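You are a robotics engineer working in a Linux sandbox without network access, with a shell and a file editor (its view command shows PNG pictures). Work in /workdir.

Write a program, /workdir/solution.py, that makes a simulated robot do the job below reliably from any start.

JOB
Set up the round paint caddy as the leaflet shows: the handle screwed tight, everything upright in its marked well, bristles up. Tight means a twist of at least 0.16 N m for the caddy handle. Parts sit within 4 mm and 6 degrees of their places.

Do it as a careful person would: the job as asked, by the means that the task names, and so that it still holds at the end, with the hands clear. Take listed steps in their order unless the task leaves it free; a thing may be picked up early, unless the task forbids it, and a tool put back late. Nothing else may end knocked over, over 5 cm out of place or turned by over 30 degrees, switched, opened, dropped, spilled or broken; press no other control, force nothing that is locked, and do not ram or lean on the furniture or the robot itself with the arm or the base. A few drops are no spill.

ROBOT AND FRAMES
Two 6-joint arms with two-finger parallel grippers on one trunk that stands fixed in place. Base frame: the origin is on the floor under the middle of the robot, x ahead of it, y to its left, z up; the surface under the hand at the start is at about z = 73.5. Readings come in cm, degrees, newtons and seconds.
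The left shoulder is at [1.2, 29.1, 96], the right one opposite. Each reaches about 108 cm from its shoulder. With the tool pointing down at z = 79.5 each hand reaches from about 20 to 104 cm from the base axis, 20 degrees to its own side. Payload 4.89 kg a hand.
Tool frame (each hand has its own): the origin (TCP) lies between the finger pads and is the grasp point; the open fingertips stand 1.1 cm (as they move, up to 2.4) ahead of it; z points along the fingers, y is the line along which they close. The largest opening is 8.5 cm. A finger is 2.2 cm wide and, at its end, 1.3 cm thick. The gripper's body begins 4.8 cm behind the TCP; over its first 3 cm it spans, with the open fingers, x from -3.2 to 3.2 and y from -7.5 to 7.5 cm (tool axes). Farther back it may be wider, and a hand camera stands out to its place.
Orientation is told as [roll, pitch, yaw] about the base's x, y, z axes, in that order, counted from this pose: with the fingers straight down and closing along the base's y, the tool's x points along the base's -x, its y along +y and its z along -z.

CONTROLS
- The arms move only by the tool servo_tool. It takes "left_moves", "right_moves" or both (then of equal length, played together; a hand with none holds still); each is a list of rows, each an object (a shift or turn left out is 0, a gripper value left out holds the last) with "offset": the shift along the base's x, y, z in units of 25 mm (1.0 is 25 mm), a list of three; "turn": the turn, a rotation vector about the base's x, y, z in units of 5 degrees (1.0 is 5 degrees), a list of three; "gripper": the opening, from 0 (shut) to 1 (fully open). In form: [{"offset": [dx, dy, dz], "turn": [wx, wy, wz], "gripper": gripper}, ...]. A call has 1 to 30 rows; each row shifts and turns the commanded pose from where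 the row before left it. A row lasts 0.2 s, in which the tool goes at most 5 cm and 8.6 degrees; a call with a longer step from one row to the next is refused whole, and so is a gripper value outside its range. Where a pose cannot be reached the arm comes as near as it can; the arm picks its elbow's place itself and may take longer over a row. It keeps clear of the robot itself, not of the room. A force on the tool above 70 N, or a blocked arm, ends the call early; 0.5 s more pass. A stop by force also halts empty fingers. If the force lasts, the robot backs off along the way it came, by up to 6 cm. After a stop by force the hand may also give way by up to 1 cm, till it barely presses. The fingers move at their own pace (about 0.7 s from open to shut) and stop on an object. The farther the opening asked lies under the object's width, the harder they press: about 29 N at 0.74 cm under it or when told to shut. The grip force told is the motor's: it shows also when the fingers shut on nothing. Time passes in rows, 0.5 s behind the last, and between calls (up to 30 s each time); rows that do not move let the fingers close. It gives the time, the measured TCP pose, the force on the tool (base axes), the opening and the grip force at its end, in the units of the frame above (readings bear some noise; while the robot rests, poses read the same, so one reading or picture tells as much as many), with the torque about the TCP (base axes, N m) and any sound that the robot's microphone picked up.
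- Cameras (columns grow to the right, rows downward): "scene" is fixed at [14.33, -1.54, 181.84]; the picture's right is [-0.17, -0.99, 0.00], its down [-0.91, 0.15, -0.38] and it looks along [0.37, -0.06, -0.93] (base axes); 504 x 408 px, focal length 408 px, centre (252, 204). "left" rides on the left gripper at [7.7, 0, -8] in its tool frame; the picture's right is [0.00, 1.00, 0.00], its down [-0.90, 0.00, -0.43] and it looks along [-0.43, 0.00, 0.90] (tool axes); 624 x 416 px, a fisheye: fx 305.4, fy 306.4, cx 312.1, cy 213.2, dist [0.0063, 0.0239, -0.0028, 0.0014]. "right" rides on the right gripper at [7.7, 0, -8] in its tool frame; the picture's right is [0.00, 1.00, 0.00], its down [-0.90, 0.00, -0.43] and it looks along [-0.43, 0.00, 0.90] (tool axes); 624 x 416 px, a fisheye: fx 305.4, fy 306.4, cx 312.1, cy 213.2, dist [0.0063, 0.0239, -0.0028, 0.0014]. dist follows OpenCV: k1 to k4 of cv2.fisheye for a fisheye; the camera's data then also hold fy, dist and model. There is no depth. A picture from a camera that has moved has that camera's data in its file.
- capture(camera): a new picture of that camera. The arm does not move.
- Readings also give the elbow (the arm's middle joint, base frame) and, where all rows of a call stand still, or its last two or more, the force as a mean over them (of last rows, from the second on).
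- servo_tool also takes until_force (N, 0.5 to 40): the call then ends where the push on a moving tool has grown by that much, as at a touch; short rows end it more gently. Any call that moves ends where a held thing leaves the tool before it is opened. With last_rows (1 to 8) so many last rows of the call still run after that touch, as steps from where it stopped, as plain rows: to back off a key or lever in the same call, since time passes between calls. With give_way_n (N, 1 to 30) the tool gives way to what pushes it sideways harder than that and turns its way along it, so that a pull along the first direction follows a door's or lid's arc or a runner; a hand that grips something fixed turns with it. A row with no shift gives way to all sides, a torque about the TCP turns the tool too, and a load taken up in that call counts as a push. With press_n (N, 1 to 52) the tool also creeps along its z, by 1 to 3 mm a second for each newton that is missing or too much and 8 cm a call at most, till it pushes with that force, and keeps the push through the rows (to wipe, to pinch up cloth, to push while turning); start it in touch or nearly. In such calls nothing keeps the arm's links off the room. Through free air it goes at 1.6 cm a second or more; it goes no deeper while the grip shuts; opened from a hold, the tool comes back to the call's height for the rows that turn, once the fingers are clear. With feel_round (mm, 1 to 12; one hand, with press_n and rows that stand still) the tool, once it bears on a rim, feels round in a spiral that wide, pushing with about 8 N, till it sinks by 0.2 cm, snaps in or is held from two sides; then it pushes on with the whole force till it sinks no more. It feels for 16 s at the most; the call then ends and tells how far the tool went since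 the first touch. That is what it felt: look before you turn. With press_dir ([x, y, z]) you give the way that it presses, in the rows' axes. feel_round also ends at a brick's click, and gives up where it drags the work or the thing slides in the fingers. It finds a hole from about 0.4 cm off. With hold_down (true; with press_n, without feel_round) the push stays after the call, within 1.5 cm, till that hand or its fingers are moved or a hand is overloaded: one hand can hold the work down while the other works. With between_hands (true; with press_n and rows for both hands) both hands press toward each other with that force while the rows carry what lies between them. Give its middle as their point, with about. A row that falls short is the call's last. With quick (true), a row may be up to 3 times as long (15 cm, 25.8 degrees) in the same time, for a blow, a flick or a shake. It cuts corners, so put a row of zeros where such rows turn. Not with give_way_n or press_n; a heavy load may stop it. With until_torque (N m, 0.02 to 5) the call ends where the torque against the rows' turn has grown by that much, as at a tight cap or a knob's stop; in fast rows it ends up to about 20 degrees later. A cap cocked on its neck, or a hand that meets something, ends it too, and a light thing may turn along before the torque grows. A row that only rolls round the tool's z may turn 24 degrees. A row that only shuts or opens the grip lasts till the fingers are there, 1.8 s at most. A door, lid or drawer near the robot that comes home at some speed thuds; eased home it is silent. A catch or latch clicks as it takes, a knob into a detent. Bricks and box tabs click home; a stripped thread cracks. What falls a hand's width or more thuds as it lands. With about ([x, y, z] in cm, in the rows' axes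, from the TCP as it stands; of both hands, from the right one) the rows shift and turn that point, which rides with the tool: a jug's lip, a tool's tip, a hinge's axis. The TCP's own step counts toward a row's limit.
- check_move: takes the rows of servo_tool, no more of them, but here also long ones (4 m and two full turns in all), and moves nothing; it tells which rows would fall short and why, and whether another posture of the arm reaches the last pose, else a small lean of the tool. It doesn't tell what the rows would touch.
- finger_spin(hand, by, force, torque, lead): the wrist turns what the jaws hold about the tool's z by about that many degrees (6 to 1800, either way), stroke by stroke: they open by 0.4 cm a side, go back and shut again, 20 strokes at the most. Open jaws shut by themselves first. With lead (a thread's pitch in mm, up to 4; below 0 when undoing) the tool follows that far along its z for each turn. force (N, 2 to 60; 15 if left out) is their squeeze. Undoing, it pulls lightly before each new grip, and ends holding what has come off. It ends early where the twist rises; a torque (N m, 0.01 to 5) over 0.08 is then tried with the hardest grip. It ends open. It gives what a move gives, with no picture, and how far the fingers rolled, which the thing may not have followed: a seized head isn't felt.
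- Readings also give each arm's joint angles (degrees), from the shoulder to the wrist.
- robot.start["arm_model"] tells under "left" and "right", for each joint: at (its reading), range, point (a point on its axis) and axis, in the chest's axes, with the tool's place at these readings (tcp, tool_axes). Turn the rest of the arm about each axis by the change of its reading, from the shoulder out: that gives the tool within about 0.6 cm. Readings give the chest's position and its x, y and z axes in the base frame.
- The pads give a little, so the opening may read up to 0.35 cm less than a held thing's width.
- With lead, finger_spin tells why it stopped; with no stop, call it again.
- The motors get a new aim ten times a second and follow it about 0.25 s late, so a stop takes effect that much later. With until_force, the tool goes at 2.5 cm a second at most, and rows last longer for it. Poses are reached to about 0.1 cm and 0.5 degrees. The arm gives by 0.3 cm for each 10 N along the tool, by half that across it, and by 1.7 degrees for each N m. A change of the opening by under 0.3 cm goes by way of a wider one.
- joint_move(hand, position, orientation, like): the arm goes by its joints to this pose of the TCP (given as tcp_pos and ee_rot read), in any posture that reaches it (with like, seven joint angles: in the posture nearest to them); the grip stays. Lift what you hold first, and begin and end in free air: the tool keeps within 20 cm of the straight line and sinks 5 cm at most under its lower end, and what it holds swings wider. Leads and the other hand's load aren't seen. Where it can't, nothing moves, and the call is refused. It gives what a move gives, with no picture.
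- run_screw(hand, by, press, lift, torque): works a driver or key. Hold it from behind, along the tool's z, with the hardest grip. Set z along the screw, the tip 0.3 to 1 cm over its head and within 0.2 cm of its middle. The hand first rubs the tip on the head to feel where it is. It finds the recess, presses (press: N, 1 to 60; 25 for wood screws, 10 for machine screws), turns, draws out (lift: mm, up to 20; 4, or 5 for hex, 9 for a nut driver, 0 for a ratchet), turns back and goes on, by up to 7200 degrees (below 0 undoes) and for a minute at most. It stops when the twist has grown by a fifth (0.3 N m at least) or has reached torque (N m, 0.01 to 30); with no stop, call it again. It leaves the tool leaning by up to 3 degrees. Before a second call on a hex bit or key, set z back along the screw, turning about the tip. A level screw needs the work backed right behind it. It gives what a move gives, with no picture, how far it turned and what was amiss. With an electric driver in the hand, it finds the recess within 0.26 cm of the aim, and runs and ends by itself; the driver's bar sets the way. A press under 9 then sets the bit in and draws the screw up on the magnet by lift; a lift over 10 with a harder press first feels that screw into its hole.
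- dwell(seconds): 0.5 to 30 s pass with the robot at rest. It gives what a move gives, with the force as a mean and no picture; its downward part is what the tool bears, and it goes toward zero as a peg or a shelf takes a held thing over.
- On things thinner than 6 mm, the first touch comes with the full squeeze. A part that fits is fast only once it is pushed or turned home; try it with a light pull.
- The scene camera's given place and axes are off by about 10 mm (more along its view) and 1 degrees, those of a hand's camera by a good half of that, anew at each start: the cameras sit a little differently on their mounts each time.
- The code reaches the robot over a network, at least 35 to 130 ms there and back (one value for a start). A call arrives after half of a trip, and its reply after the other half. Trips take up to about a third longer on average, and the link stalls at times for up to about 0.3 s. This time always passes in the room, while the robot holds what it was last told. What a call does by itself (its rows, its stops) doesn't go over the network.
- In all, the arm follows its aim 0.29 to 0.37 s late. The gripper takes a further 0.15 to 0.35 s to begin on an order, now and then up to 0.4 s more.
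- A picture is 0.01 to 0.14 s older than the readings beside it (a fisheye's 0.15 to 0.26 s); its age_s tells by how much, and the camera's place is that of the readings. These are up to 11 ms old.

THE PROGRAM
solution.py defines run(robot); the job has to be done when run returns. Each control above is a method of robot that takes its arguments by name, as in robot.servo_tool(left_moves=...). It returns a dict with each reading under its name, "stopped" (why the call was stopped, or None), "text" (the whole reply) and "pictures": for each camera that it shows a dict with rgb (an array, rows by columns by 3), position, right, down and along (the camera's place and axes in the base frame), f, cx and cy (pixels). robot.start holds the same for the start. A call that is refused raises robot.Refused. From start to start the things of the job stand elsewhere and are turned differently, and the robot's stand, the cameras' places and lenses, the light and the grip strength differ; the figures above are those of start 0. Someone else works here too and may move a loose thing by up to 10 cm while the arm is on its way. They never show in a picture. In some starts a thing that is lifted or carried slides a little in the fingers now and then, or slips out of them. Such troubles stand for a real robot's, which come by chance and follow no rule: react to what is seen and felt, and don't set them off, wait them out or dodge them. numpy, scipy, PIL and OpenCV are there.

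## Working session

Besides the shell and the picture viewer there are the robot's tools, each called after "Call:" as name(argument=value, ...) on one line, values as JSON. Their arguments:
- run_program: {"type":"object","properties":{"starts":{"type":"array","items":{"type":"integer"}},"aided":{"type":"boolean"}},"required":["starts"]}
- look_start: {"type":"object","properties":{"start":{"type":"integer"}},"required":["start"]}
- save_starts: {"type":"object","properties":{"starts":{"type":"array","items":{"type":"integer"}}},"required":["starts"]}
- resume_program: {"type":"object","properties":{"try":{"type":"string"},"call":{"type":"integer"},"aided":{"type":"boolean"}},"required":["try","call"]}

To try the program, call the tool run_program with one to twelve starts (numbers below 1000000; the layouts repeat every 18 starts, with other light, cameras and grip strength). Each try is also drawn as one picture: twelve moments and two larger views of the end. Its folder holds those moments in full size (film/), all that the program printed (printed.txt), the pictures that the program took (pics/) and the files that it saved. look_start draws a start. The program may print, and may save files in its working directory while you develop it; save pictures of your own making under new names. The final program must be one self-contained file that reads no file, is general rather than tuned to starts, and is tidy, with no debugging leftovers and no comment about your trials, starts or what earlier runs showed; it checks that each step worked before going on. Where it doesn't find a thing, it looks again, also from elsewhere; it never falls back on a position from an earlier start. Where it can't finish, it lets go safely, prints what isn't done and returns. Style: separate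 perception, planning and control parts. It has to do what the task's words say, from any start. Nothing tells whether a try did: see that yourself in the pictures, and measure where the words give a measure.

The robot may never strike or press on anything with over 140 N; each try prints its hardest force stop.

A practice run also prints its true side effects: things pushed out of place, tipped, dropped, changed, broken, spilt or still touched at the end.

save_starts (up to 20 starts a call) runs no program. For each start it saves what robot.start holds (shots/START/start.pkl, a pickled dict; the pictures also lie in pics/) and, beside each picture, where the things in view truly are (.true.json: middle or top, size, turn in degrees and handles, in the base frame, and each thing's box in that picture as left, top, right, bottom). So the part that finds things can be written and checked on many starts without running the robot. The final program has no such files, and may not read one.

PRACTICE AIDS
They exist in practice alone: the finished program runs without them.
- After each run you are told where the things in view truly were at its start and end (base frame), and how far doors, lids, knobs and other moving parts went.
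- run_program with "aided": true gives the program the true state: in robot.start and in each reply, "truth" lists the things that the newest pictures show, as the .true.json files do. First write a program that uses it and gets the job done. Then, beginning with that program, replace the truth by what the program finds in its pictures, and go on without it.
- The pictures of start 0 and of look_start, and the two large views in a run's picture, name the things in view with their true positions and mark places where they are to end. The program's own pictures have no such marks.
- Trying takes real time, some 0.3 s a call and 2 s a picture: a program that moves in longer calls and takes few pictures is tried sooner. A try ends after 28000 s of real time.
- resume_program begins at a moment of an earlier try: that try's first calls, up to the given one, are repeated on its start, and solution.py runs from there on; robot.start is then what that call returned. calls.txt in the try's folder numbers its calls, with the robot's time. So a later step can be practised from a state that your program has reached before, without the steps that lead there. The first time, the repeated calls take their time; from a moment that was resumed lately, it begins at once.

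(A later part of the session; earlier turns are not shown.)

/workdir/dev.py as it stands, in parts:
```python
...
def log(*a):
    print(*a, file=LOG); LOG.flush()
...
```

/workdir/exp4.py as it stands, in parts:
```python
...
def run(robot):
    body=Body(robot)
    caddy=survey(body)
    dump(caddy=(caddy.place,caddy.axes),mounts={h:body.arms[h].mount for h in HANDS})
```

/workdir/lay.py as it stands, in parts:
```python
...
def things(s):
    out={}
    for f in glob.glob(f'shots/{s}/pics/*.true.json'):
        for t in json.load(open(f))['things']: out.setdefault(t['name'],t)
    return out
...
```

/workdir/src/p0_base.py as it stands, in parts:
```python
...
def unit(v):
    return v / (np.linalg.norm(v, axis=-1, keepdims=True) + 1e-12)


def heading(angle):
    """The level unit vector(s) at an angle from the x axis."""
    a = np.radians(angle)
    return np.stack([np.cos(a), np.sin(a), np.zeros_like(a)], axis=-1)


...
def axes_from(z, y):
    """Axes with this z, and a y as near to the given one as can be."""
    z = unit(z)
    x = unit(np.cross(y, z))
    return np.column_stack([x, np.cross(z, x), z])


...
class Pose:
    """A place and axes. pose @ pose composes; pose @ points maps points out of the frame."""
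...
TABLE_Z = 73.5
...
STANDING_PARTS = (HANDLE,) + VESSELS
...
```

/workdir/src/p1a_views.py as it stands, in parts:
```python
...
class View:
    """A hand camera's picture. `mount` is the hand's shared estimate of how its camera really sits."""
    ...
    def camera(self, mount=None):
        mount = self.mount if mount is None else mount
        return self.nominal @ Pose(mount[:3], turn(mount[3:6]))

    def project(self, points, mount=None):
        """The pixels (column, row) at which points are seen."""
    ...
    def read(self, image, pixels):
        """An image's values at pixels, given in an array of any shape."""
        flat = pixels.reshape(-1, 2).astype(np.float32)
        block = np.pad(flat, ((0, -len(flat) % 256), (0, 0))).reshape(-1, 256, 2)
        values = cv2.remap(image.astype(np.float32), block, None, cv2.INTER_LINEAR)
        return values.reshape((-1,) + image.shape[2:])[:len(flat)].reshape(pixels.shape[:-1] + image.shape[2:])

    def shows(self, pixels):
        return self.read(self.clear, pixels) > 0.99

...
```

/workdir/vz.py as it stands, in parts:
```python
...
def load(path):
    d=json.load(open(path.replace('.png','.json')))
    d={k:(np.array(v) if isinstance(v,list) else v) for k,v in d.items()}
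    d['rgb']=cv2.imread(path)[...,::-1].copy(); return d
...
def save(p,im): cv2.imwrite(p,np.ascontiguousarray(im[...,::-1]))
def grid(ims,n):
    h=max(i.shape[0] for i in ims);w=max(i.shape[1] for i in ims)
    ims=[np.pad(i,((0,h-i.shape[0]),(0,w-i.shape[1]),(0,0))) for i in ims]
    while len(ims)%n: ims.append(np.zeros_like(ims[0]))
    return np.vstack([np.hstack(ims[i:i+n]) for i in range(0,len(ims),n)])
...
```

Call:
run_program(starts=[108,110,112,114,115,117,118,119,120,121,123,124])

```text
start 108: the program ran to its end; ended at 61 s after 43 calls; force stops 0; side effects: none; picture: runs/010_start108/film.png
truly, at the start (base frame, cm): round paint caddy middle [58.5, -6.0, 76.3], turned -90.0 degrees; sealed base coat jar middle [43.1, -26.6, 77.2], turned 142.0 degrees; sealed silver glitter bottle middle [52.8, 27.6, 79.3], turned -42.0 degrees; sealed gold glitter bottle middle [50.8, -46.4, 79.3], turned 131.0 degrees; sealed silver metallic bottle middle [50.5, -24.3, 78.6], turned -87.0 degrees; sealed gold metallic bottle middle [53.1, 11.4, 78.6], turned 113.0 degrees; sealed pearl metallic bottle middle [51.5, 18.2, 78.6], turned 6.0 degrees; sealed flake pot middle [49.0, 40.1, 76.8], turned -11.0 degrees; blue mixing beaker middle [44.5, 18.8, 76.3], turned -174.0 degrees; fine detail brush middle [72.1, -29.3, 75.1], turned 10.0 degrees; narrow chip brush middle [67.7, -30.1, 75.1], turned 10.0 degrees; wide chip brush middle [61.0, -31.3, 75.1], turned 10.0 degrees; caddy handle middle [61.5, -44.3, 79.1], turned -122.0 degrees; little moon picture middle [69.5, -56.5, 79.8], turned -90.0 degrees; brass knob middle [55.0, -54.5, 74.4], turned 90.0 degrees; picture holder middle [69.5, -56.5, 75.0], turned -90.0 degrees
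truly, at the end (base frame, cm): round paint caddy middle [58.5, -6.0, 76.3], turned -90.0 degrees; sealed base coat jar middle [43.1, -26.6, 77.2], turned 142.0 degrees; sealed silver glitter bottle middle [52.8, 27.6, 79.3], turned -42.0 degrees; sealed gold glitter bottle middle [50.8, -46.4, 79.3], turned 131.0 degrees; sealed silver metallic bottle middle [50.5, -24.3, 78.6], turned -87.0 degrees; sealed gold metallic bottle middle [53.1, 11.4, 78.6], turned 113.0 degrees; sealed pearl metallic bottle middle [51.5, 18.2, 78.6], turned 6.0 degrees; sealed flake pot middle [49.0, 40.1, 76.8], turned -11.0 degrees; blue mixing beaker middle [44.5, 18.8, 76.3], turned -174.0 degrees; fine detail brush middle [72.1, -29.3, 75.1], turned 10.0 degrees; narrow chip brush middle [67.7, -30.1, 75.1], turned 10.0 degrees; wide chip brush middle [61.0, -31.3, 75.1], turned 10.0 degrees; caddy handle middle [61.5, -44.3, 79.1], turned -122.0 degrees; brass knob middle [48.0, -54.5, 74.4], turned 90.0 degrees; brass knob middle [55.0, -54.5, 74.4], turned 90.0 degrees; little moon picture middle [69.5, -56.5, 79.8], turned -90.0 degrees

start 110: the program ran to its end; ended at 60 s after 43 calls; force stops 0; side effects: none; picture: runs/010_start110/film.png
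truly, at the start (base frame, cm): round paint caddy middle [72.1, -0.2, 76.3], turned -87.0 degrees; sealed base coat jar middle [61.2, -19.3, 77.2], turned 74.0 degrees; sealed silver glitter bottle middle [66.8, 45.0, 79.3], turned -136.0 degrees; sealed gold glitter bottle middle [72.0, -36.7, 79.3], turned -108.0 degrees; sealed silver metallic bottle middle [71.2, -24.0, 78.6], turned 123.0 degrees; sealed gold metallic bottle middle [66.2, 21.2, 78.6], turned 80.0 degrees; sealed pearl metallic bottle middle [62.9, 27.3, 78.6], turned -119.0 degrees; sealed flake pot middle [74.1, 18.8, 76.8], turned 21.0 degrees; blue mixing beaker middle [66.6, 35.0, 76.3], turned 132.0 degrees; fine detail brush middle [91.3, -24.1, 75.1], turned 6.0 degrees; narrow chip brush middle [86.9, -24.6, 75.1], turned 6.0 degrees; wide chip brush middle [80.1, -25.3, 75.1], turned 6.0 degrees; caddy handle middle [65.5, -41.1, 79.1], turned 89.0 degrees; brass knob middle [63.0, -49.5, 74.4], turned 90.0 degrees; brass knob middle [70.0, -49.5, 74.4], turned 90.0 degrees; little moon picture middle [84.5, -51.5, 79.8], turned -90.0 degrees
truly, at the end (base frame, cm): round paint caddy middle [72.1, -0.2, 76.3], turned -87.0 degrees; sealed base coat jar middle [61.2, -19.3, 77.2], turned 74.0 degrees; sealed silver glitter bottle middle [66.8, 45.0, 79.3], turned -136.0 degrees; sealed gold glitter bottle middle [72.0, -36.7, 79.3], turned -108.0 degrees; sealed silver metallic bottle middle [71.2, -24.0, 78.6], turned 123.0 degrees; sealed gold metallic bottle middle [66.2, 21.2, 78.6], turned 80.0 degrees; sealed pearl metallic bottle middle [62.9, 27.3, 78.6], turned -119.0 degrees; sealed flake pot middle [74.1, 18.8, 76.8], turned 21.0 degrees; blue mixing beaker middle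 [66.6, 35.0, 76.3], turned 132.0 degrees; fine detail brush middle [91.3, -24.1, 75.1], turned 6.0 degrees; narrow chip brush middle [86.9, -24.6, 75.1], turned 6.0 degrees; wide chip brush middle [80.1, -25.3, 75.1], turned 6.0 degrees; caddy handle middle [65.5, -41.1, 79.1], turned 89.0 degrees; brass knob middle [63.0, -49.5, 74.4], turned 90.0 degrees; brass knob middle [70.0, -49.5, 74.4], turned 90.0 degrees; easel mast middle [69.0, -55.5, 74.2], turned -90.0 degrees

start 112: the program ran to its end; ended at 63 s after 43 calls; force stops 0; side effects: none; picture: runs/010_start112/film.png
truly, at the start (base frame, cm): round paint caddy middle [82.1, -8.9, 76.3], turned -90.0 degrees; sealed base coat jar middle [68.2, -32.7, 77.2], turned -75.0 degrees; sealed silver glitter bottle middle [75.9, 8.7, 79.3], turned 50.0 degrees; sealed gold glitter bottle middle [65.0, -49.6, 79.3], turned -100.0 degrees; sealed silver metallic bottle middle [66.9, -41.7, 78.6], turned -12.0 degrees; sealed gold metallic bottle middle [76.7, 28.2, 78.6], turned 88.0 degrees; sealed pearl metallic bottle middle [78.1, 19.3, 78.6], turned -156.0 degrees; sealed flake pot middle [69.4, 28.9, 76.8], turned -94.0 degrees; blue mixing beaker middle [68.9, 16.0, 76.3], turned 98.0 degrees; fine detail brush middle [95.2, -41.4, 75.1], turned -17.0 degrees; narrow chip brush middle [90.9, -40.1, 75.1], turned -17.0 degrees; wide chip brush middle [84.4, -38.0, 75.1], turned -17.0 degrees; caddy handle middle [75.5, -30.0, 79.1], turned -82.0 degrees; brass knob middle [68.0, -59.5, 74.4], turned 90.0 degrees; brass knob middle [75.0, -59.5, 74.4], turned 90.0 degrees; easel mast middle [74.0, -65.5, 74.2], turned -90.0 degrees
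truly, at the end (base frame, cm): round paint caddy middle [82.1, -8.9, 76.3], turned -90.0 degrees; sealed base coat jar middle [68.2, -32.7, 77.2], turned -75.0 degrees; sealed silver glitter bottle middle [75.9, 8.7, 79.3], turned 50.0 degrees; sealed gold glitter bottle middle [65.0, -49.6, 79.3], turned -100.0 degrees; sealed silver metallic bottle middle [66.9, -41.7, 78.6], turned -12.0 degrees; sealed gold metallic bottle middle [76.7, 28.2, 78.6], turned 88.0 degrees; sealed pearl metallic bottle middle [78.1, 19.3, 78.6], turned -156.0 degrees; sealed flake pot middle [69.4, 28.9, 76.8], turned -94.0 degrees; blue mixing beaker middle [68.9, 16.0, 76.3], turned 98.0 degrees; fine detail brush middle [95.2, -41.4, 75.1], turned -17.0 degrees; narrow chip brush middle [90.9, -40.1, 75.1], turned -17.0 degrees; wide chip brush middle [84.4, -38.0, 75.1], turned -17.0 degrees; caddy handle middle [75.5, -30.0, 79.1], turned -82.0 degrees; brass knob middle [68.0, -59.5, 74.4], turned 90.0 degrees; brass knob middle [75.0, -59.5, 74.4], turned 90.0 degrees; easel mast middle [74.0, -65.5, 74.2], turned -90.0 degrees

start 114: the program ran to its end; ended at 62 s after 43 calls; force stops 0; side effects: none; picture: runs/010_start114/film.png
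truly, at the start (base frame, cm): round paint caddy middle [61.1, 4.6, 76.3], turned -92.0 degrees; sealed base coat jar middle [60.6, -22.9, 77.2], turned -106.0 degrees; sealed silver glitter bottle middle [55.2, 31.4, 79.3], turned 147.0 degrees; sealed gold glitter bottle middle [57.8, -34.8, 79.3], turned -81.0 degrees; sealed silver metallic bottle middle [82.4, -2.9, 78.6], turned -132.0 degrees; sealed gold metallic bottle middle [65.2, 25.2, 78.6], turned -5.0 degrees; sealed pearl metallic bottle middle [63.2, 35.4, 78.6], turned -9.0 degrees; sealed flake pot middle [58.8, 23.7, 76.8], turned -116.0 degrees; blue mixing beaker middle [59.1, 43.6, 76.3], turned 2.0 degrees; fine detail brush middle [81.5, -22.7, 75.1], turned -3.0 degrees; narrow chip brush middle [77.0, -22.5, 75.1], turned -3.0 degrees; wide chip brush middle [70.2, -22.1, 75.1], turned -3.0 degrees; caddy handle middle [53.9, -13.2, 79.1], turned 16.0 degrees; little moon picture middle [74.5, -46.5, 79.8], turned -90.0 degrees; brush rest middle [75.1, -21.3, 74.3], turned -93.0 degrees; brass knob middle [60.0, -44.5, 74.4], turned 90.0 degrees
truly, at the end (base frame, cm): round paint caddy middle [61.1, 4.6, 76.3], turned -92.0 degrees; sealed base coat jar middle [60.6, -22.9, 77.2], turned -106.0 degrees; sealed silver glitter bottle middle [55.2, 31.4, 79.3], turned 147.0 degrees; sealed gold glitter bottle middle [57.8, -34.8, 79.3], turned -81.0 degrees; sealed silver metallic bottle middle [82.4, -2.9, 78.6], turned -132.0 degrees; sealed gold metallic bottle middle [65.2, 25.2, 78.6], turned -5.0 degrees; sealed pearl metallic bottle middle [63.2, 35.4, 78.6], turned -9.0 degrees; sealed flake pot middle [58.8, 23.7, 76.8], turned -116.0 degrees; blue mixing beaker middle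 [59.1, 43.6, 76.3], turned 2.0 degrees; fine detail brush middle [81.5, -22.7, 75.1], turned -3.0 degrees; narrow chip brush middle [77.0, -22.5, 75.1], turned -3.0 degrees; wide chip brush middle [70.2, -22.1, 75.1], turned -3.0 degrees; caddy handle middle [53.9, -13.2, 79.1], turned 16.0 degrees; brass knob middle [53.0, -44.5, 74.4], turned 90.0 degrees; easel mast middle [59.0, -50.5, 74.2], turned -90.0 degrees; brass knob middle [60.0, -44.5, 74.4], turned 90.0 degrees

start 115: the program ran to its end; ended at 60 s after 43 calls; force stops 0; side effects: none; picture: runs/010_start115/film.png
truly, at the start (base frame, cm): round paint caddy middle [68.5, -11.0, 76.3], turned -90.0 degrees; sealed base coat jar middle [66.2, -32.6, 77.2], turned 179.0 degrees; sealed silver glitter bottle middle [52.3, 21.4, 79.3], turned 61.0 degrees; sealed gold glitter bottle middle [63.5, -46.1, 79.3], turned 174.0 degrees; sealed silver metallic bottle middle [56.2, -49.4, 78.6], turned 74.0 degrees; sealed gold metallic bottle middle [55.1, 8.0, 78.6], turned 149.0 degrees; sealed pearl metallic bottle middle [67.3, 19.4, 78.6], turned 4.0 degrees; sealed flake pot middle [59.8, 15.4, 76.8], turned -79.0 degrees; blue mixing beaker middle [60.2, 34.4, 76.3], turned 70.0 degrees; fine detail brush middle [87.0, -38.7, 75.1], turned -3.0 degrees; narrow chip brush middle [82.5, -38.5, 75.1], turned -3.0 degrees; wide chip brush middle [75.7, -38.1, 75.1], turned -3.0 degrees; caddy handle middle [59.4, -36.9, 79.1], turned 157.0 degrees; brass knob middle [58.0, -59.5, 74.4], turned 90.0 degrees; brass knob middle [65.0, -59.5, 74.4], turned 90.0 degrees; easel mast middle [64.0, -65.5, 74.2], turned -90.0 degrees
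truly, at the end (base frame, cm): round paint caddy middle [68.5, -11.0, 76.3], turned -90.0 degrees; sealed base coat jar middle [66.2, -32.6, 77.2], turned 179.0 degrees; sealed silver glitter bottle middle [52.3, 21.4, 79.3], turned 61.0 degrees; sealed gold glitter bottle middle [63.5, -46.1, 79.3], turned 174.0 degrees; sealed silver metallic bottle middle [56.2, -49.4, 78.6], turned 74.0 degrees; sealed gold metallic bottle middle [55.1, 8.0, 78.6], turned 149.0 degrees; sealed pearl metallic bottle middle [67.3, 19.4, 78.6], turned 4.0 degrees; sealed flake pot middle [59.8, 15.4, 76.8], turned -79.0 degrees; blue mixing beaker middle [60.2, 34.4, 76.3], turned 70.0 degrees; fine detail brush middle [87.0, -38.7, 75.1], turned -3.0 degrees; narrow chip brush middle [82.5, -38.5, 75.1], turned -3.0 degrees; wide chip brush middle [75.7, -38.1, 75.1], turned -3.0 degrees; caddy handle middle [59.4, -36.9, 79.1], turned 157.0 degrees; brass knob middle [58.0, -59.5, 74.4], turned 90.0 degrees; brass knob middle [65.0, -59.5, 74.4], turned 90.0 degrees; easel mast middle [64.0, -65.5, 74.2], turned -90.0 degrees

start 117: the program ran to its end; ended at 64 s after 43 calls; force stops 0; side effects: none; picture: runs/010_start117/film.png
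truly, at the start (base frame, cm): round paint caddy middle [82.9, -1.5, 76.3], turned 0.0 degrees; sealed base coat jar middle [64.8, -20.5, 77.2], turned -6.0 degrees; sealed silver glitter bottle middle [64.7, 24.5, 79.3], turned 90.0 degrees; sealed gold glitter bottle middle [63.1, -41.7, 79.3], turned -90.0 degrees; sealed silver metallic bottle middle [69.7, -31.2, 78.6], turned -66.0 degrees; sealed gold metallic bottle middle [74.6, 18.6, 78.6], turned 8.0 degrees; sealed pearl metallic bottle middle [71.0, 42.9, 78.6], turned 93.0 degrees; sealed flake pot middle [79.6, 29.0, 76.8], turned 33.0 degrees; blue mixing beaker middle [67.0, 33.4, 76.3], turned -158.0 degrees; fine detail brush middle [97.5, -30.1, 75.1], turned -6.0 degrees; narrow chip brush middle [93.0, -29.6, 75.1], turned -6.0 degrees; wide chip brush middle [86.3, -28.9, 75.1], turned -6.0 degrees; caddy handle middle [75.7, -24.1, 79.1], turned 128.0 degrees; brass knob middle [68.0, -49.5, 74.4], turned 90.0 degrees; brass knob middle [75.0, -49.5, 74.4], turned 90.0 degrees; easel mast middle [74.0, -55.5, 74.2], turned -90.0 degrees
truly, at the end (base frame, cm): round paint caddy middle [82.9, -1.5, 76.3], turned 0.0 degrees; sealed base coat jar middle [64.8, -20.5, 77.2], turned -6.0 degrees; sealed silver glitter bottle middle [64.7, 24.5, 79.3], turned 90.0 degrees; sealed gold glitter bottle middle [63.1, -41.7, 79.3], turned -90.0 degrees; sealed silver metallic bottle middle [69.7, -31.2, 78.6], turned -66.0 degrees; sealed gold metallic bottle middle [74.6, 18.6, 78.6], turned 8.0 degrees; sealed pearl metallic bottle middle [71.0, 42.9, 78.6], turned 93.0 degrees; sealed flake pot middle [79.6, 29.0, 76.8], turned 33.0 degrees; blue mixing beaker middle [67.0, 33.4, 76.3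], turned -158.0 degrees; fine detail brush middle [97.5, -30.1, 75.1], turned -6.0 degrees; narrow chip brush middle [93.0, -29.6, 75.1], turned -6.0 degrees; wide chip brush middle [86.3, -28.9, 75.1], turned -6.0 degrees; caddy handle middle [75.7, -24.1, 79.1], turned 128.0 degrees; brass knob middle [68.0, -49.5, 74.4], turned 90.0 degrees; easel mast middle [74.0, -55.5, 74.2], turned -90.0 degrees; brass knob middle [75.0, -49.5, 74.4], turned 90.0 degrees

start 118: the program ran to its end; ended at 61 s after 43 calls; force stops 0; side effects: none; picture: runs/010_start118/film.png
truly, at the start (base frame, cm): round paint caddy middle [65.6, 4.5, 76.3], turned 6.0 degrees; sealed base coat jar middle [49.2, -30.7, 77.2], turned 92.0 degrees; sealed silver glitter bottle middle [53.7, 48.8, 79.3], turned 103.0 degrees; sealed gold glitter bottle middle [56.4, -35.1, 79.3], turned 6.0 degrees; sealed silver metallic bottle middle [61.4, -24.8, 78.6], turned 109.0 degrees; sealed gold metallic bottle middle [49.2, 25.9, 78.6], turned 180.0 degrees; sealed pearl metallic bottle middle [56.2, 38.4, 78.6], turned -172.0 degrees; sealed flake pot middle [48.8, 40.9, 76.8], turned 155.0 degrees; blue mixing beaker middle [62.2, 31.7, 76.3], turned -102.0 degrees; fine detail brush middle [82.2, -20.1, 75.1], turned 4.0 degrees; narrow chip brush middle [77.7, -20.5, 75.1], turned 4.0 degrees; wide chip brush middle [70.9, -21.0, 75.1], turned 4.0 degrees; caddy handle middle [56.6, -14.2, 79.1], turned 54.0 degrees; leaflet middle [79.2, 42.3, 86.8], turned -90.0 degrees; little moon picture middle [74.5, -46.5, 79.8], turned -90.0 degrees; brass knob middle [60.0, -44.5, 74.4], turned 90.0 degrees
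truly, at the end (base frame, cm): round paint caddy middle [65.6, 4.5, 76.3], turned 6.0 degrees; sealed base coat jar middle [49.2, -30.7, 77.2], turned 92.0 degrees; sealed silver glitter bottle middle [53.7, 48.8, 79.3], turned 103.0 degrees; sealed gold glitter bottle middle [56.4, -35.1, 79.3], turned 6.0 degrees; sealed silver metallic bottle middle [61.4, -24.8, 78.6], turned 109.0 degrees; sealed gold metallic bottle middle [49.2, 25.9, 78.6], turned 180.0 degrees; sealed pearl metallic bottle middle [56.2, 38.4, 78.6], turned -172.0 degrees; sealed flake pot middle [48.8, 40.9, 76.8], turned 155.0 degrees; blue mixing beaker middle [62.2, 31.7, 76.3], turned -102.0 degrees; fine detail brush middle [82.2, -20.1, 75.1], turned 4.0 degrees; narrow chip brush middle [77.7, -20.5, 75.1], turned 4.0 degrees; wide chip brush middle [70.9, -21.0, 75.1], turned 4.0 degrees; caddy handle middle [56.6, -14.2, 79.1], turned 54.0 degrees; brass knob middle [53.0, -44.5, 74.4], turned 90.0 degrees; easel mast middle [59.0, -50.5, 74.2], turned -90.0 degrees; brass knob middle [60.0, -44.5, 74.4], turned 90.0 degrees

start 119: the program ran to its end; ended at 59 s after 43 calls; force stops 0; side effects: none; picture: runs/010_start119/film.png
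truly, at the start (base frame, cm): round paint caddy middle [63.3, 4.1, 76.3], turned -178.0 degrees; sealed base coat jar middle [55.3, -22.9, 77.2], turned 4.0 degrees; sealed silver glitter bottle middle [41.1, 28.3, 79.3], turned -45.0 degrees; sealed gold glitter bottle middle [49.2, -30.3, 79.3], turned 176.0 degrees; sealed silver metallic bottle middle [55.1, -13.6, 78.6], turned -94.0 degrees; sealed gold metallic bottle middle [46.8, 39.0, 78.6], turned -66.0 degrees; sealed pearl metallic bottle middle [44.2, 3.4, 78.6], turned 172.0 degrees; sealed flake pot middle [59.5, 23.5, 76.8], turned -25.0 degrees; blue mixing beaker middle [50.1, 26.7, 76.3], turned -141.0 degrees; fine detail brush middle [75.2, -19.8, 75.1], turned 3.0 degrees; narrow chip brush middle [70.7, -20.0, 75.1], turned 3.0 degrees; wide chip brush middle [64.0, -20.3, 75.1], turned 3.0 degrees; caddy handle middle [46.8, -13.6, 79.1], turned 86.0 degrees; brass knob middle [48.0, -44.5, 74.4], turned 90.0 degrees; brass knob middle [55.0, -44.5, 74.4], turned 90.0 degrees; little moon picture middle [69.5, -46.5, 79.8], turned -90.0 degrees
truly, at the end (base frame, cm): round paint caddy middle [63.3, 4.1, 76.3], turned -178.0 degrees; sealed base coat jar middle [55.3, -22.9, 77.2], turned 4.0 degrees; sealed silver glitter bottle middle [41.1, 28.3, 79.3], turned -45.0 degrees; sealed gold glitter bottle middle [49.2, -30.3, 79.3], turned 176.0 degrees; sealed silver metallic bottle middle [55.1, -13.6, 78.6], turned -94.0 degrees; sealed gold metallic bottle middle [46.8, 39.0, 78.6], turned -66.0 degrees; sealed pearl metallic bottle middle [44.2, 3.4, 78.6], turned 172.0 degrees; sealed flake pot middle [59.5, 23.5, 76.8], turned -25.0 degrees; blue mixing beaker middle [50.1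, 26.7, 76.3], turned -141.0 degrees; fine detail brush middle [75.2, -19.8, 75.1], turned 3.0 degrees; narrow chip brush middle [70.7, -20.0, 75.1], turned 3.0 degrees; wide chip brush middle [64.0, -20.3, 75.1], turned 3.0 degrees; caddy handle middle [46.8, -13.6, 79.1], turned 86.0 degrees; brass knob middle [48.0, -44.5, 74.4], turned 90.0 degrees; brass knob middle [55.0, -44.5, 74.4], turned 90.0 degrees; easel mast middle [54.0, -50.5, 74.2], turned -90.0 degrees

start 120: the program ran to its end; ended at 61 s after 43 calls; force stops 0; side effects: none; picture: runs/010_start120/film.png
truly, at the start (base frame, cm): round paint caddy middle [66.1, 9.3, 76.3], turned 91.0 degrees; sealed base coat jar middle [52.1, -9.4, 77.2], turned -78.0 degrees; sealed silver glitter bottle middle [52.0, 38.5, 79.3], turned 71.0 degrees; sealed gold glitter bottle middle [64.1, -28.5, 79.3], turned 172.0 degrees; sealed silver metallic bottle middle [62.3, -10.5, 78.6], turned 57.0 degrees; sealed gold metallic bottle middle [48.9, 23.8, 78.6], turned 155.0 degrees; sealed pearl metallic bottle middle [55.6, 50.0, 78.6], turned -49.0 degrees; sealed flake pot middle [61.2, 43.2, 76.8], turned -161.0 degrees; blue mixing beaker middle [64.6, 33.9, 76.3], turned -19.0 degrees; fine detail brush middle [81.9, -16.7, 75.1], turned -3.0 degrees; narrow chip brush middle [77.4, -16.5, 75.1], turned -3.0 degrees; wide chip brush middle [70.6, -16.1, 75.1], turned -3.0 degrees; caddy handle middle [51.5, -19.1, 79.1], turned -65.0 degrees; brass knob middle [53.0, -39.5, 74.4], turned 90.0 degrees; brass knob middle [60.0, -39.5, 74.4], turned 90.0 degrees; brush rest middle [75.4, -15.3, 74.3], turned -93.0 degrees
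truly, at the end (base frame, cm): round paint caddy middle [66.1, 9.3, 76.3], turned 91.0 degrees; sealed base coat jar middle [52.1, -9.4, 77.2], turned -78.0 degrees; sealed silver glitter bottle middle [52.0, 38.5, 79.3], turned 71.0 degrees; sealed gold glitter bottle middle [64.1, -28.5, 79.3], turned 172.0 degrees; sealed silver metallic bottle middle [62.3, -10.5, 78.6], turned 57.0 degrees; sealed gold metallic bottle middle [48.9, 23.8, 78.6], turned 155.0 degrees; sealed pearl metallic bottle middle [55.6, 50.0, 78.6], turned -49.0 degrees; sealed flake pot middle [61.2, 43.2, 76.8], turned -161.0 degrees; blue mixing beaker middle [64.6, 33.9, 76.3], turned -19.0 degrees; fine detail brush middle [81.9, -16.7, 75.1], turned -3.0 degrees; narrow chip brush middle [77.4, -16.5, 75.1], turned -3.0 degrees; wide chip brush middle [70.6, -16.1, 75.1], turned -3.0 degrees; caddy handle middle [51.5, -19.1, 79.1], turned -65.0 degrees; brass knob middle [53.0, -39.5, 74.4], turned 90.0 degrees; easel mast middle [59.0, -45.5, 74.2], turned -90.0 degrees; easel mast middle [59.0, -50.5, 74.2], turned -90.0 degrees

start 121: the program ran to its end; ended at 64 s after 43 calls; force stops 0; side effects: none; picture: runs/010_start121/film.png
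truly, at the start (base frame, cm): round paint caddy middle [75.6, -4.8, 76.3], turned -93.0 degrees; sealed base coat jar middle [66.3, -24.9, 77.2], turned -173.0 degrees; sealed silver glitter bottle middle [57.9, 10.5, 79.3], turned 13.0 degrees; sealed gold glitter bottle middle [78.6, -46.9, 79.3], turned 128.0 degrees; sealed silver metallic bottle middle [68.8, -32.6, 78.6], turned 124.0 degrees; sealed gold metallic bottle middle [75.1, 31.8, 78.6], turned 95.0 degrees; sealed pearl metallic bottle middle [58.0, 19.2, 78.6], turned 5.0 degrees; sealed flake pot middle [63.9, 20.7, 76.8], turned 172.0 degrees; blue mixing beaker middle [71.7, 15.6, 76.3], turned -157.0 degrees; fine detail brush middle [88.7, -33.1, 75.1], turned 3.0 degrees; narrow chip brush middle [84.2, -33.3, 75.1], turned 3.0 degrees; wide chip brush middle [77.4, -33.6, 75.1], turned 3.0 degrees; caddy handle middle [61.7, -41.6, 79.1], turned 11.0 degrees; brass knob middle [63.0, -54.5, 74.4], turned 90.0 degrees; brass knob middle [70.0, -54.5, 74.4], turned 90.0 degrees; easel mast middle [69.0, -60.5, 74.2], turned -90.0 degrees
truly, at the end (base frame, cm): round paint caddy middle [75.6, -4.8, 76.3], turned -93.0 degrees; sealed base coat jar middle [66.3, -24.9, 77.2], turned -173.0 degrees; sealed silver glitter bottle middle [57.9, 10.5, 79.3], turned 13.0 degrees; sealed gold glitter bottle middle [78.6, -46.9, 79.3], turned 128.0 degrees; sealed silver metallic bottle middle [68.8, -32.6, 78.6], turned 124.0 degrees; sealed gold metallic bottle middle [75.1, 31.8, 78.6], turned 95.0 degrees; sealed pearl metallic bottle middle [58.0, 19.2, 78.6], turned 5.0 degrees; sealed flake pot middle [63.9, 20.7, 76.8], turned 172.0 degrees; blue mixing beaker middle [71.7, 15.6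, 76.3], turned -157.0 degrees; fine detail brush middle [88.7, -33.1, 75.1], turned 3.0 degrees; narrow chip brush middle [84.2, -33.3, 75.1], turned 3.0 degrees; wide chip brush middle [77.4, -33.6, 75.1], turned 3.0 degrees; caddy handle middle [61.7, -41.6, 79.1], turned 11.0 degrees; brass knob middle [63.0, -54.5, 74.4], turned 90.0 degrees; brass knob middle [70.0, -54.5, 74.4], turned 90.0 degrees; easel mast middle [69.0, -60.5, 74.2], turned -90.0 degrees

start 123: the program ran to its end; ended at 61 s after 43 calls; force stops 0; side effects: none; picture: runs/010_start123/film.png
truly, at the start (base frame, cm): round paint caddy middle [78.5, -6.0, 76.3], turned -90.0 degrees; sealed base coat jar middle [67.2, -25.5, 77.2], turned 139.0 degrees; sealed silver glitter bottle middle [68.5, 13.5, 79.3], turned -152.0 degrees; sealed gold glitter bottle middle [68.5, -37.1, 79.3], turned -155.0 degrees; sealed silver metallic bottle middle [82.3, -42.8, 78.6], turned -66.0 degrees; sealed gold metallic bottle middle [78.9, 11.5, 78.6], turned 114.0 degrees; sealed pearl metallic bottle middle [64.9, 25.3, 78.6], turned -91.0 degrees; sealed flake pot middle [72.3, 34.8, 76.8], turned -77.0 degrees; blue mixing beaker middle [77.4, 22.3, 76.3], turned -103.0 degrees; fine detail brush middle [97.0, -32.5, 75.1], turned -12.0 degrees; narrow chip brush middle [92.6, -31.6, 75.1], turned -12.0 degrees; wide chip brush middle [85.9, -30.2, 75.1], turned -12.0 degrees; caddy handle middle [66.6, -43.6, 79.1], turned -72.0 degrees; brass knob middle [68.0, -54.5, 74.4], turned 90.0 degrees; brass knob middle [75.0, -54.5, 74.4], turned 90.0 degrees; easel mast middle [74.0, -60.5, 74.2], turned -90.0 degrees
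truly, at the end (base frame, cm): round paint caddy middle [78.5, -6.0, 76.3], turned -90.0 degrees; sealed base coat jar middle [67.2, -25.5, 77.2], turned 139.0 degrees; sealed silver glitter bottle middle [68.5, 13.5, 79.3], turned -152.0 degrees; sealed gold glitter bottle middle [68.5, -37.1, 79.3], turned -155.0 degrees; sealed silver metallic bottle middle [82.3, -42.8, 78.6], turned -66.0 degrees; sealed gold metallic bottle middle [78.9, 11.5, 78.6], turned 114.0 degrees; sealed pearl metallic bottle middle [64.9, 25.3, 78.6], turned -91.0 degrees; sealed flake pot middle [72.3, 34.8, 76.8], turned -77.0 degrees; blue mixing beaker middle [77.4, 22.3, 76.3], turned -103.0 degrees; fine detail brush middle [97.0, -32.5, 75.1], turned -12.0 degrees; narrow chip brush middle [92.6, -31.6, 75.1], turned -12.0 degrees; wide chip brush middle [85.9, -30.2, 75.1], turned -12.0 degrees; caddy handle middle [66.6, -43.6, 79.1], turned -72.0 degrees; brass knob middle [68.0, -54.5, 74.4], turned 90.0 degrees; brass knob middle [75.0, -54.5, 74.4], turned 90.0 degrees; easel mast middle [74.0, -60.5, 74.2], turned -90.0 degrees

start 124: the program ran to its end; ended at 63 s after 43 calls; force stops 0; side effects: none; picture: runs/010_start124/film.png
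truly, at the start (base frame, cm): round paint caddy middle [62.2, 3.8, 76.3], turned -92.0 degrees; sealed base coat jar middle [80.5, -1.7, 77.2], turned 93.0 degrees; sealed silver glitter bottle middle [60.9, 22.8, 79.3], turned -33.0 degrees; sealed gold glitter bottle middle [55.1, -24.4, 79.3], turned -176.0 degrees; sealed silver metallic bottle middle [58.8, -36.8, 78.6], turned -12.0 degrees; sealed gold metallic bottle middle [49.6, 21.7, 78.6], turned -85.0 degrees; sealed pearl metallic bottle middle [60.0, 29.3, 78.6], turned -122.0 degrees; sealed flake pot middle [61.8, 41.1, 76.8], turned 153.0 degrees; blue mixing beaker middle [53.5, 37.8, 76.3], turned 39.0 degrees; fine detail brush middle [74.7, -22.8, 75.1], turned -7.0 degrees; narrow chip brush middle [70.3, -22.3, 75.1], turned -7.0 degrees; wide chip brush middle [63.5, -21.5, 75.1], turned -7.0 degrees; caddy handle middle [55.1, -14.7, 79.1], turned -106.0 degrees; brush rest middle [68.4, -21.0, 74.3], turned -97.0 degrees; little moon picture middle [74.5, -46.5, 79.8], turned -90.0 degrees; brass knob middle [60.0, -44.5, 74.4], turned 90.0 degrees
truly, at the end (base frame, cm): round paint caddy middle [62.2, 3.8, 76.3], turned -92.0 degrees; sealed base coat jar middle [80.5, -1.7, 77.2], turned 93.0 degrees; sealed silver glitter bottle middle [60.9, 22.8, 79.3], turned -33.0 degrees; sealed gold glitter bottle middle [55.1, -24.4, 79.3], turned -176.0 degrees; sealed silver metallic bottle middle [58.8, -36.8, 78.6], turned -12.0 degrees; sealed gold metallic bottle middle [49.6, 21.7, 78.6], turned -85.0 degrees; sealed pearl metallic bottle middle [60.0, 29.3, 78.6], turned -122.0 degrees; sealed flake pot middle [61.8, 41.1, 76.8], turned 153.0 degrees; blue mixing beaker middle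 [53.5, 37.8, 76.3], turned 39.0 degrees; fine detail brush middle [74.7, -22.8, 75.1], turned -7.0 degrees; narrow chip brush middle [70.3, -22.3, 75.1], turned -7.0 degrees; wide chip brush middle [63.5, -21.5, 75.1], turned -7.0 degrees; caddy handle middle [55.1, -14.7, 79.1], turned -106.0 degrees; brass knob middle [53.0, -44.5, 74.4], turned 90.0 degrees; easel mast middle [59.0, -50.5, 74.2], turned -90.0 degrees; brass knob middle [60.0, -44.5, 74.4], turned 90.0 degrees
```

```bash
cd /workdir; for d in runs/010_*; do echo $d $(grep -v '^None' $d/log.txt | tr '\n' '|' | sed 's/  */ /g' | cut -c1-420); done; python3 - <<'E'
import pickle,vz,numpy as np,cv2,glob
ims=[]
for f in sorted(glob.glob('/workdir/runs/010_*/log.pkl')):
    d=pickle.load(open(f,'rb'))
    V=[v for v in d['views'] if v['tag']=='survey']
    for k in (2,4): ims.append(cv2.resize(np.ascontiguousarray(V[k]['picture']['rgb'][::-1,::-1]),None,fx=.75,fy=.75,interpolation=cv2.INTER_AREA))
vz.save('/workdir/v/a.png',vz.grid(ims,4))
E
```

```text
runs/010_start108 spot [58. -6.6 77.9] -90.00000000000001 0.8614439964294434|[58.47 -6.03 77.9 ] -89.94610713740627 0.994017094017094 [ 0.6 0.27 0.41 -0.16 -0.36 -0.3 ] [0. 0. 0. 0. 0. 0.]|[58.45 -6.02 77.9 ] -89.98863647771734 0.9937673130193906 [ 0.61 0.24 0.41 -0.19 -0.37 -0.27] [ 0.39 -0.7 -0.56 -0.32 -0.04 0.37]|
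runs/010_start110 spot [72.4 -0.2 77.9] -85.00000000000001 0.7774270176887512|[72.08 -0.3 77.9 ] -86.91561328305967 0.9934895833333334 [-0.33 -0.38 -0.45 -0.23 0.31 0.35] [0. 0. 0. 0. 0. 0.]|[72.06 -0.3 77.9 ] -86.90887287603815 0.9928007431490943 [-0.33 -0.39 -0.46 -0.23 0.31 0.36] [ 0.73 0.57 0.58 0.13 -0.15 -0.33]|
runs/010_start112 spot [82. -9.4 77.9] -90.00000000000001 0.6520133018493652|[82.09 -8.91 77.9 ] -89.8184840534791 0.9935424354243543 [ 0.32 0.06 0.69 0.17 -0.07 -0.44] [0. 0. 0. 0. 0. 0.]|[82.06 -8.91 77.9 ] -89.84187409512336 0.9944738106679482 [ 0.32 0.02 0.68 0.14 -0.08 -0.42] [-0.68 0.1 0.09 -0.5 0.37 0.15]|
runs/010_start114 spot [60.8 4.6 77.9] -90.00000000000001 0.8160222172737122|[61.14 4.63 77.9 ] -92.26457392954929 0.9961636828644501 [-0.26 0.16 0.37 -0.45 0.41 0.53] [0. 0. 0. 0. 0. 0.]|[61.14 4.6 77.9 ] -92.30303980514798 0.9944598337950139 [-0.28 0.15 0.37 -0.47 0.4 0.55] [ 0.26 -0.58 -0.36 -0.21 -0.19 -0.55]|
runs/010_start115 spot [ 69.2 -11.8 77.9] -90.00000000000001 0.7881275415420532|[ 68.51 -10.89 77.9 ] -89.95791700460282 0.993058568329718 [ 0.17 -0.22 0.52 0.33 0.39 0.33] [0. 0. 0. 0. 0. 0.]|[ 68.54 -10.9 77.9 ] -89.92253477867457 0.9932573820041851 [ 0.16 -0.18 0.53 0.36 0.38 0.3 ] [ 0.02 0.02 -0. -0.02 0.39 -0.15]|
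runs/010_start117 spot [83.2 -1.4 77.9] 0.0 0.6423709392547607|[82.94 -1.46 77.9 ] -0.4290534617239728 0.9910461828463714 [-0.05 -0.28 0.27 -0.17 0.03 -0.16] [0. 0. 0. 0. 0. 0.]|[82.95 -1.48 77.9 ] -0.43012406103401113 0.9935611688954928 [-0.06 -0.28 0.27 -0.17 0.02 -0.15] [-0.06 0.15 1.08 -0.12 0.88 0.35]|
runs/010_start118 spot [64.8 4.6 77.9] 5.0 0.840775728225708|[65.65 4.51 77.9 ] 5.530325261996784 0.9935567010309279 [ 0.04 0.89 -0.13 -0.06 0.14 -0.68] [0. 0. 0. 0. 0. 0.]|[65.63 4.47 77.9 ] 5.478130335276618 0.9939294886761616 [ 0.01 0.86 -0.13 -0.1 0.13 -0.63] [ 0.07 -0.14 0.61 0.25 0.26 -0.34]|
runs/010_start119 spot [63.6 4.2 77.9] 180.0 0.8492647409439087|[63.25 4.17 77.9 ] -178.46047591413634 0.994823123382226 [-0.04 -0.78 -0.18 -0.53 -0.1 0.11] [0. 0. 0. 0. 0. 0.]|[63.27 4.17 77.9 ] -178.44796144961452 0.9941941477008824 [-0.04 -0.76 -0.17 -0.53 -0.11 0.1 ] [ 0.15 -0.12 0.05 -0.19 -0.04 0.33]|
runs/010_start120 spot [66.4 9.4 77.9] 89.99999999999999 0.8599027991294861|[66.07 9.3 77.9 ] 90.51183971698599 0.9973878972572922 [-0.21 -0.36 0.3 0.17 0.14 -0.06] [0. 0. 0. 0. 0. 0.]|[66.06 9.29 77.9 ] 90.50735325540975 0.9985822306238186 [-0.22 -0.37 0.29 0.17 0.13 -0.05] [-0.01 -0.64 -0.56 0.3 0.19 -0.29]|
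runs/010_start121 spot [75.6 -4.2 77.9] -90.00000000000001 0.6663382053375244|[75.66 -4.78 77.9 ] -92.82035783313376 0.9947437582128777 [-0.27 -0.06 0.8 -0.22 -0.43 0.35] [0. 0. 0. 0. 0. 0.]|[75.65 -4.82 77.9 ] -92.83695150486759 0.9930004666355576 [-0.3 -0.06 0.8 -0.23 -0.45 0.37] [ 0.08 0.16 -0.6 0.07 0.64 0.36]|
runs/010_start123 spot [78. -6.6 77.9] -90.00000000000001 0.6947208046913147|[78.5 -6.04 77.9 ] -89.92897546812715 0.9889380530973452 [ 0.27 -0.01 -0.39 -0.44 0.71 0.46] [0. 0. 0. 0. 0. 0.]|[78.48 -6.06 77.9 ] -89.99316755484735 0.992022524636321 [ 0.26 -0.04 -0.39 -0.48 0.7 0.49] [ 0.22 0.14 0.2 -0.1 -0.25 0.37]|
runs/010_start124 spot [62.4 4.2 77.9] -90.00000000000001 0.7542047500610352|[62.17 3.8 77.9 ] -92.47834312561439 0.9944491887275833 [ 0.08 -0.39 0.91 -0.26 -0.52 0.35] [0. 0. 0. 0. 0. 0.]|[62.16 3.78 77.9 ] -92.48639076575878 0.9823029188692255 [ 0.07 -0.4 0.91 -0.26 -0.52 0.35] [-0.29 0.13 -0.98 -0.47 0.37 -0.1 ]|
```

View /workdir/v/a.png

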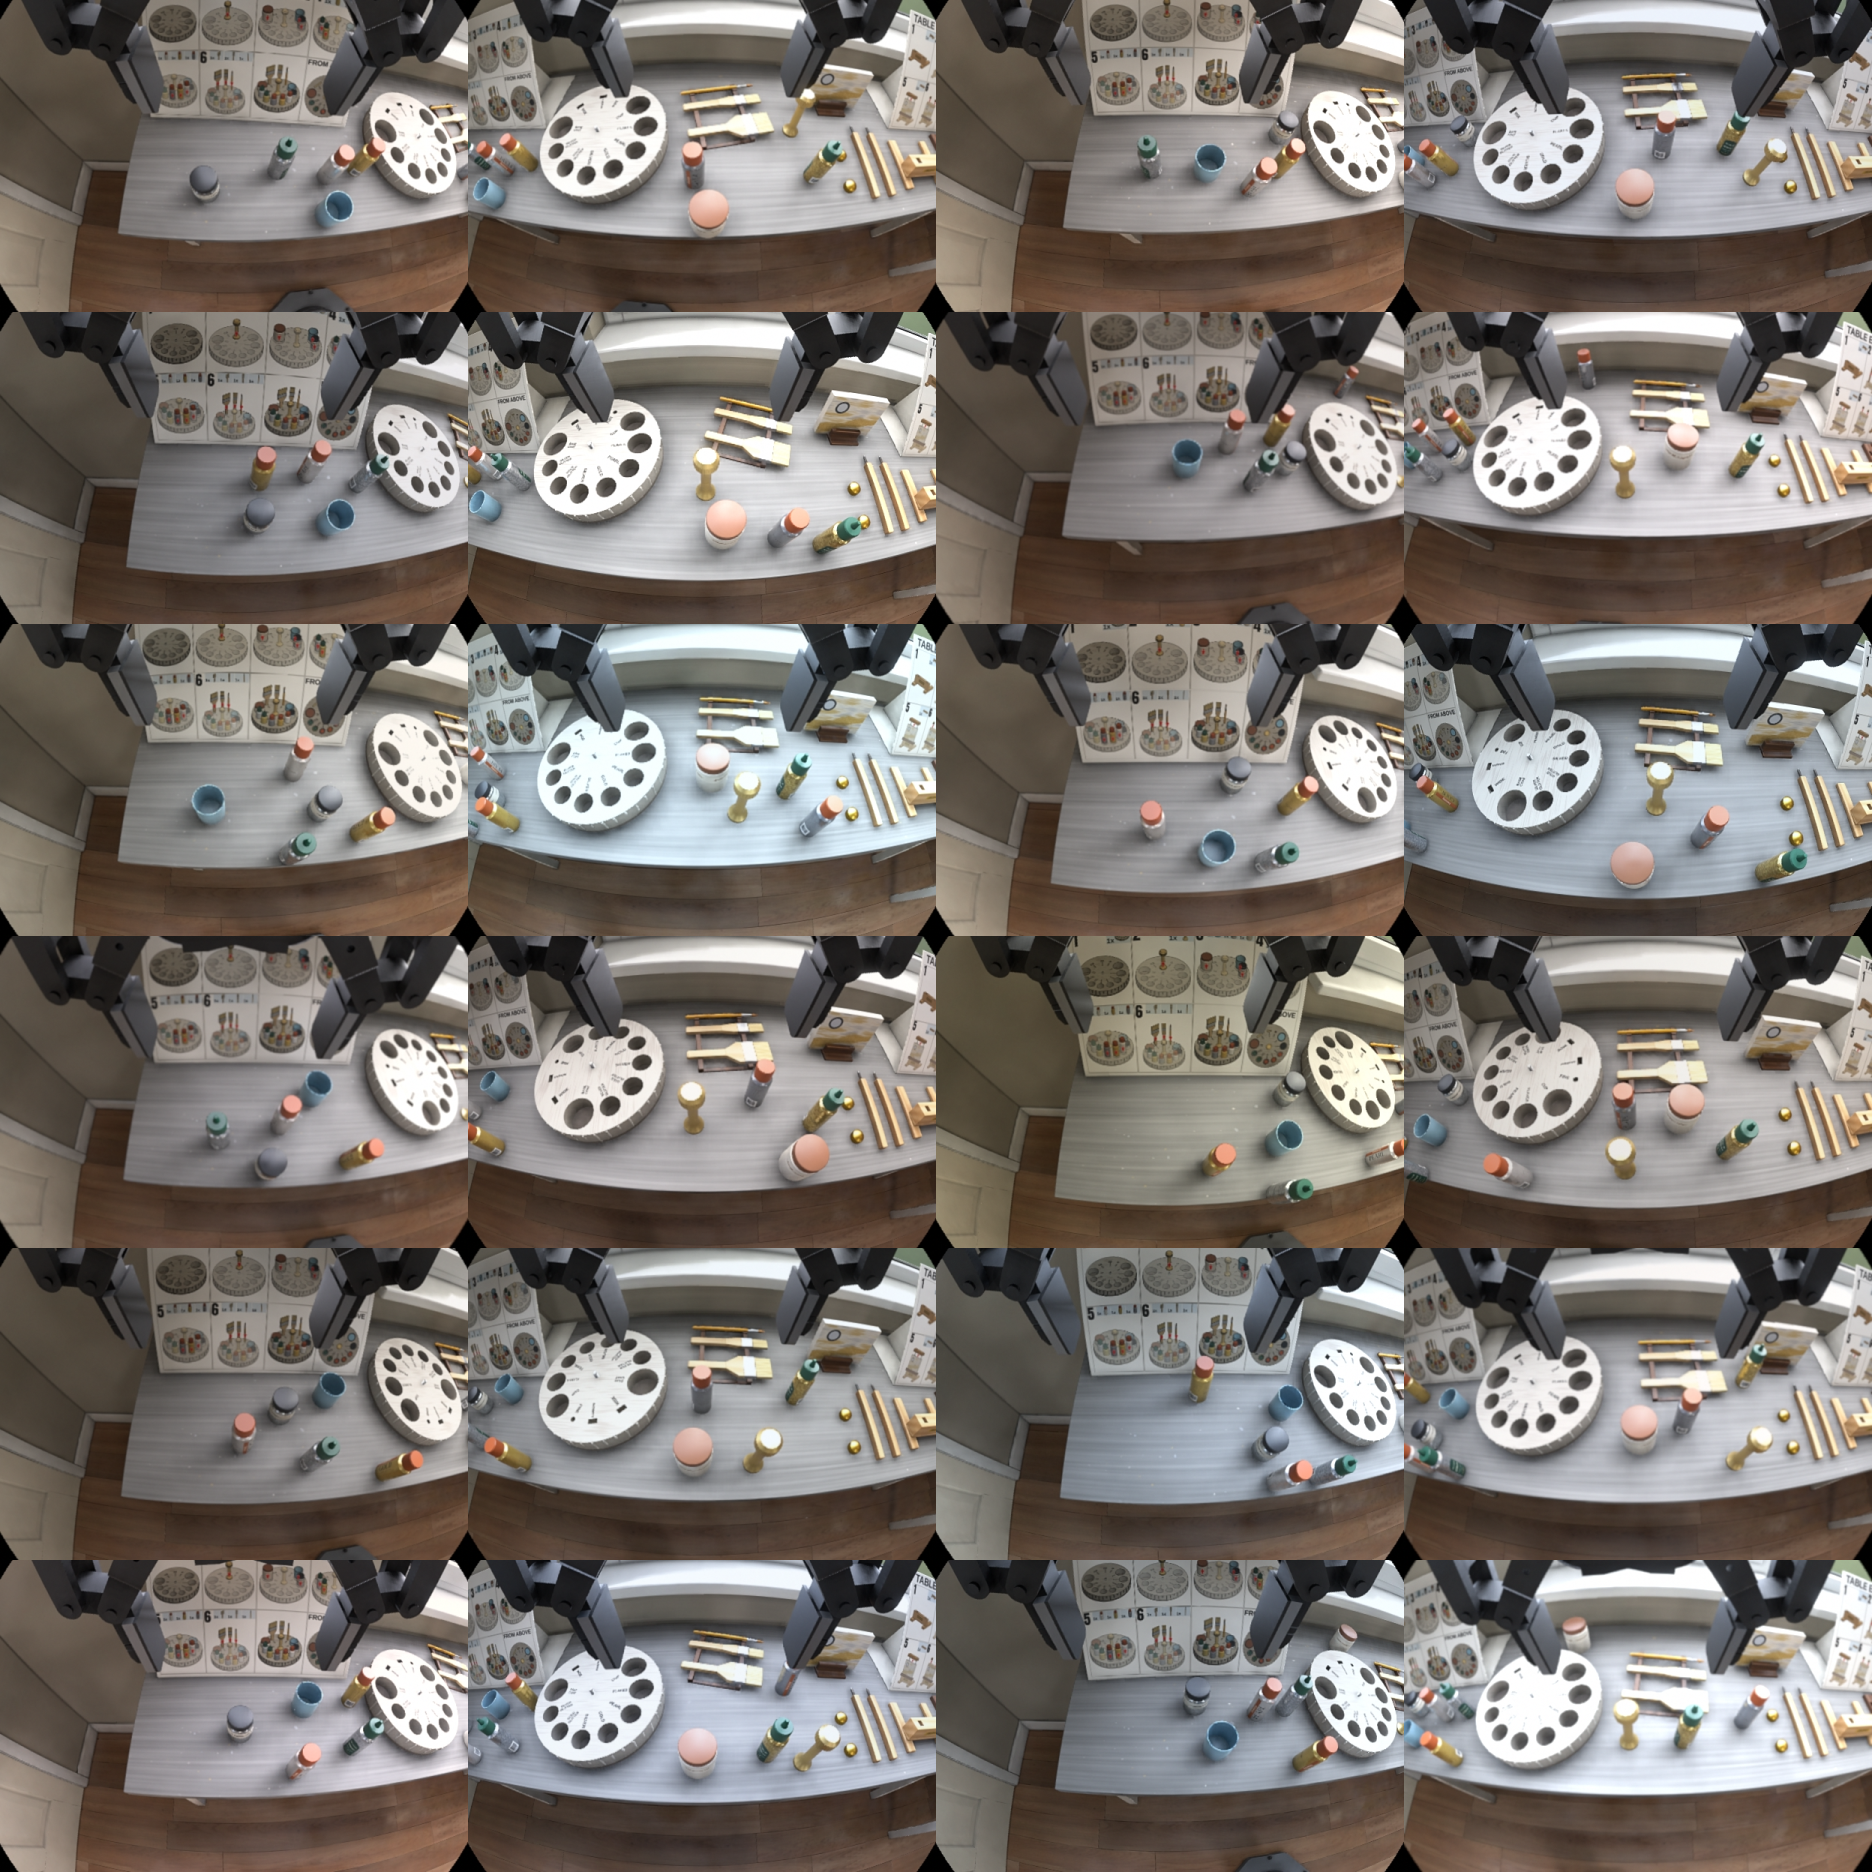

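```bash
cd /workdir && cat > off.py <<'E'
"""offline helpers"""
import glob,pickle,lay,vz,sys
src=''.join(open(f).read() for f in sorted(glob.glob('/workdir/src/p[0-2]*.py')))
exec(compile(src,'src','exec'))
np.set_printoptions(precision=2, suppress=True, linewidth=160)
def load(run):
    d=pickle.load(open(run+'/log.pkl','rb')); V=[]
    for v in d['views']:
        m=d['mounts'][v['hand']] if 'mounts' in d else v['mount']
        w=View(v['picture'],v['hand'],Pose(*v['tool']),v['opening'],m); w.tag=v['tag']; w.gain=v['gain']; w.extra=v.get('extra'); V.append(w)
    d['V']=V; d['start']=int(run.split('start')[1].strip('/')); d['T']=lay.things(d['start']%18)
    if 'caddy' in d: d['caddy']=Pose(*d['caddy'])
    return d
def true_pose(T,part):
    t=next(t for k,t in T.items() if all(w in k for w in part.name.split()))
    if part.is_brush:
        a=heading(t['yaw']-90); return Pose(np.array(t['centre'])-8.4*a,axes_from(a,np.cross(a,Z)))
    return Pose(t['centre'][:2]+[TABLE_Z])
def crop(view,c,size,res=0.05,up=Z):
    cam=view.camera().place; n=unit(cam-c); u=unit(np.cross(up,n)); w=np.cross(u,n)
    a,b=np.meshgrid(np.arange(-size[0]/2,size[0]/2,res),np.arange(-size[1]/2,size[1]/2,res))
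    m=view.project(c+a[...,None]*u+b[...,None]*w).astype(np.float32)
    return cv2.remap(view.rgb,m[...,0],m[...,1],cv2.INTER_CUBIC)
SURV=sorted(glob.glob('/workdir/runs/010_*'))+['/workdir/runs/009_start1']
E
python3 - <<'E'
exec(open('off.py').read())
D=[load(r) for r in SURV]
ims=[]
for part in STANDING_PARTS:
    c=[]
    for d in D:
        P=true_pose(d['T'],part); m=P@(Z*part.height/2)
        for v in d['V'][:13]:
            if v.shows(v.project(P@np.array([[0,0,0],[0,0,part.height],[3,0,5],[-3,0,5],[0,3,5],[0,-3,5]]))).all(): c.append((np.linalg.norm(v.camera().place-m),len(c),v,m))
    c.sort()
    for k in (0,2,4): ims.append(crop(c[k][2],c[k][3],(8,13),0.04))
vz.save('v/a.png',vz.grid(ims,9))
E
```

```text
(no output)
```

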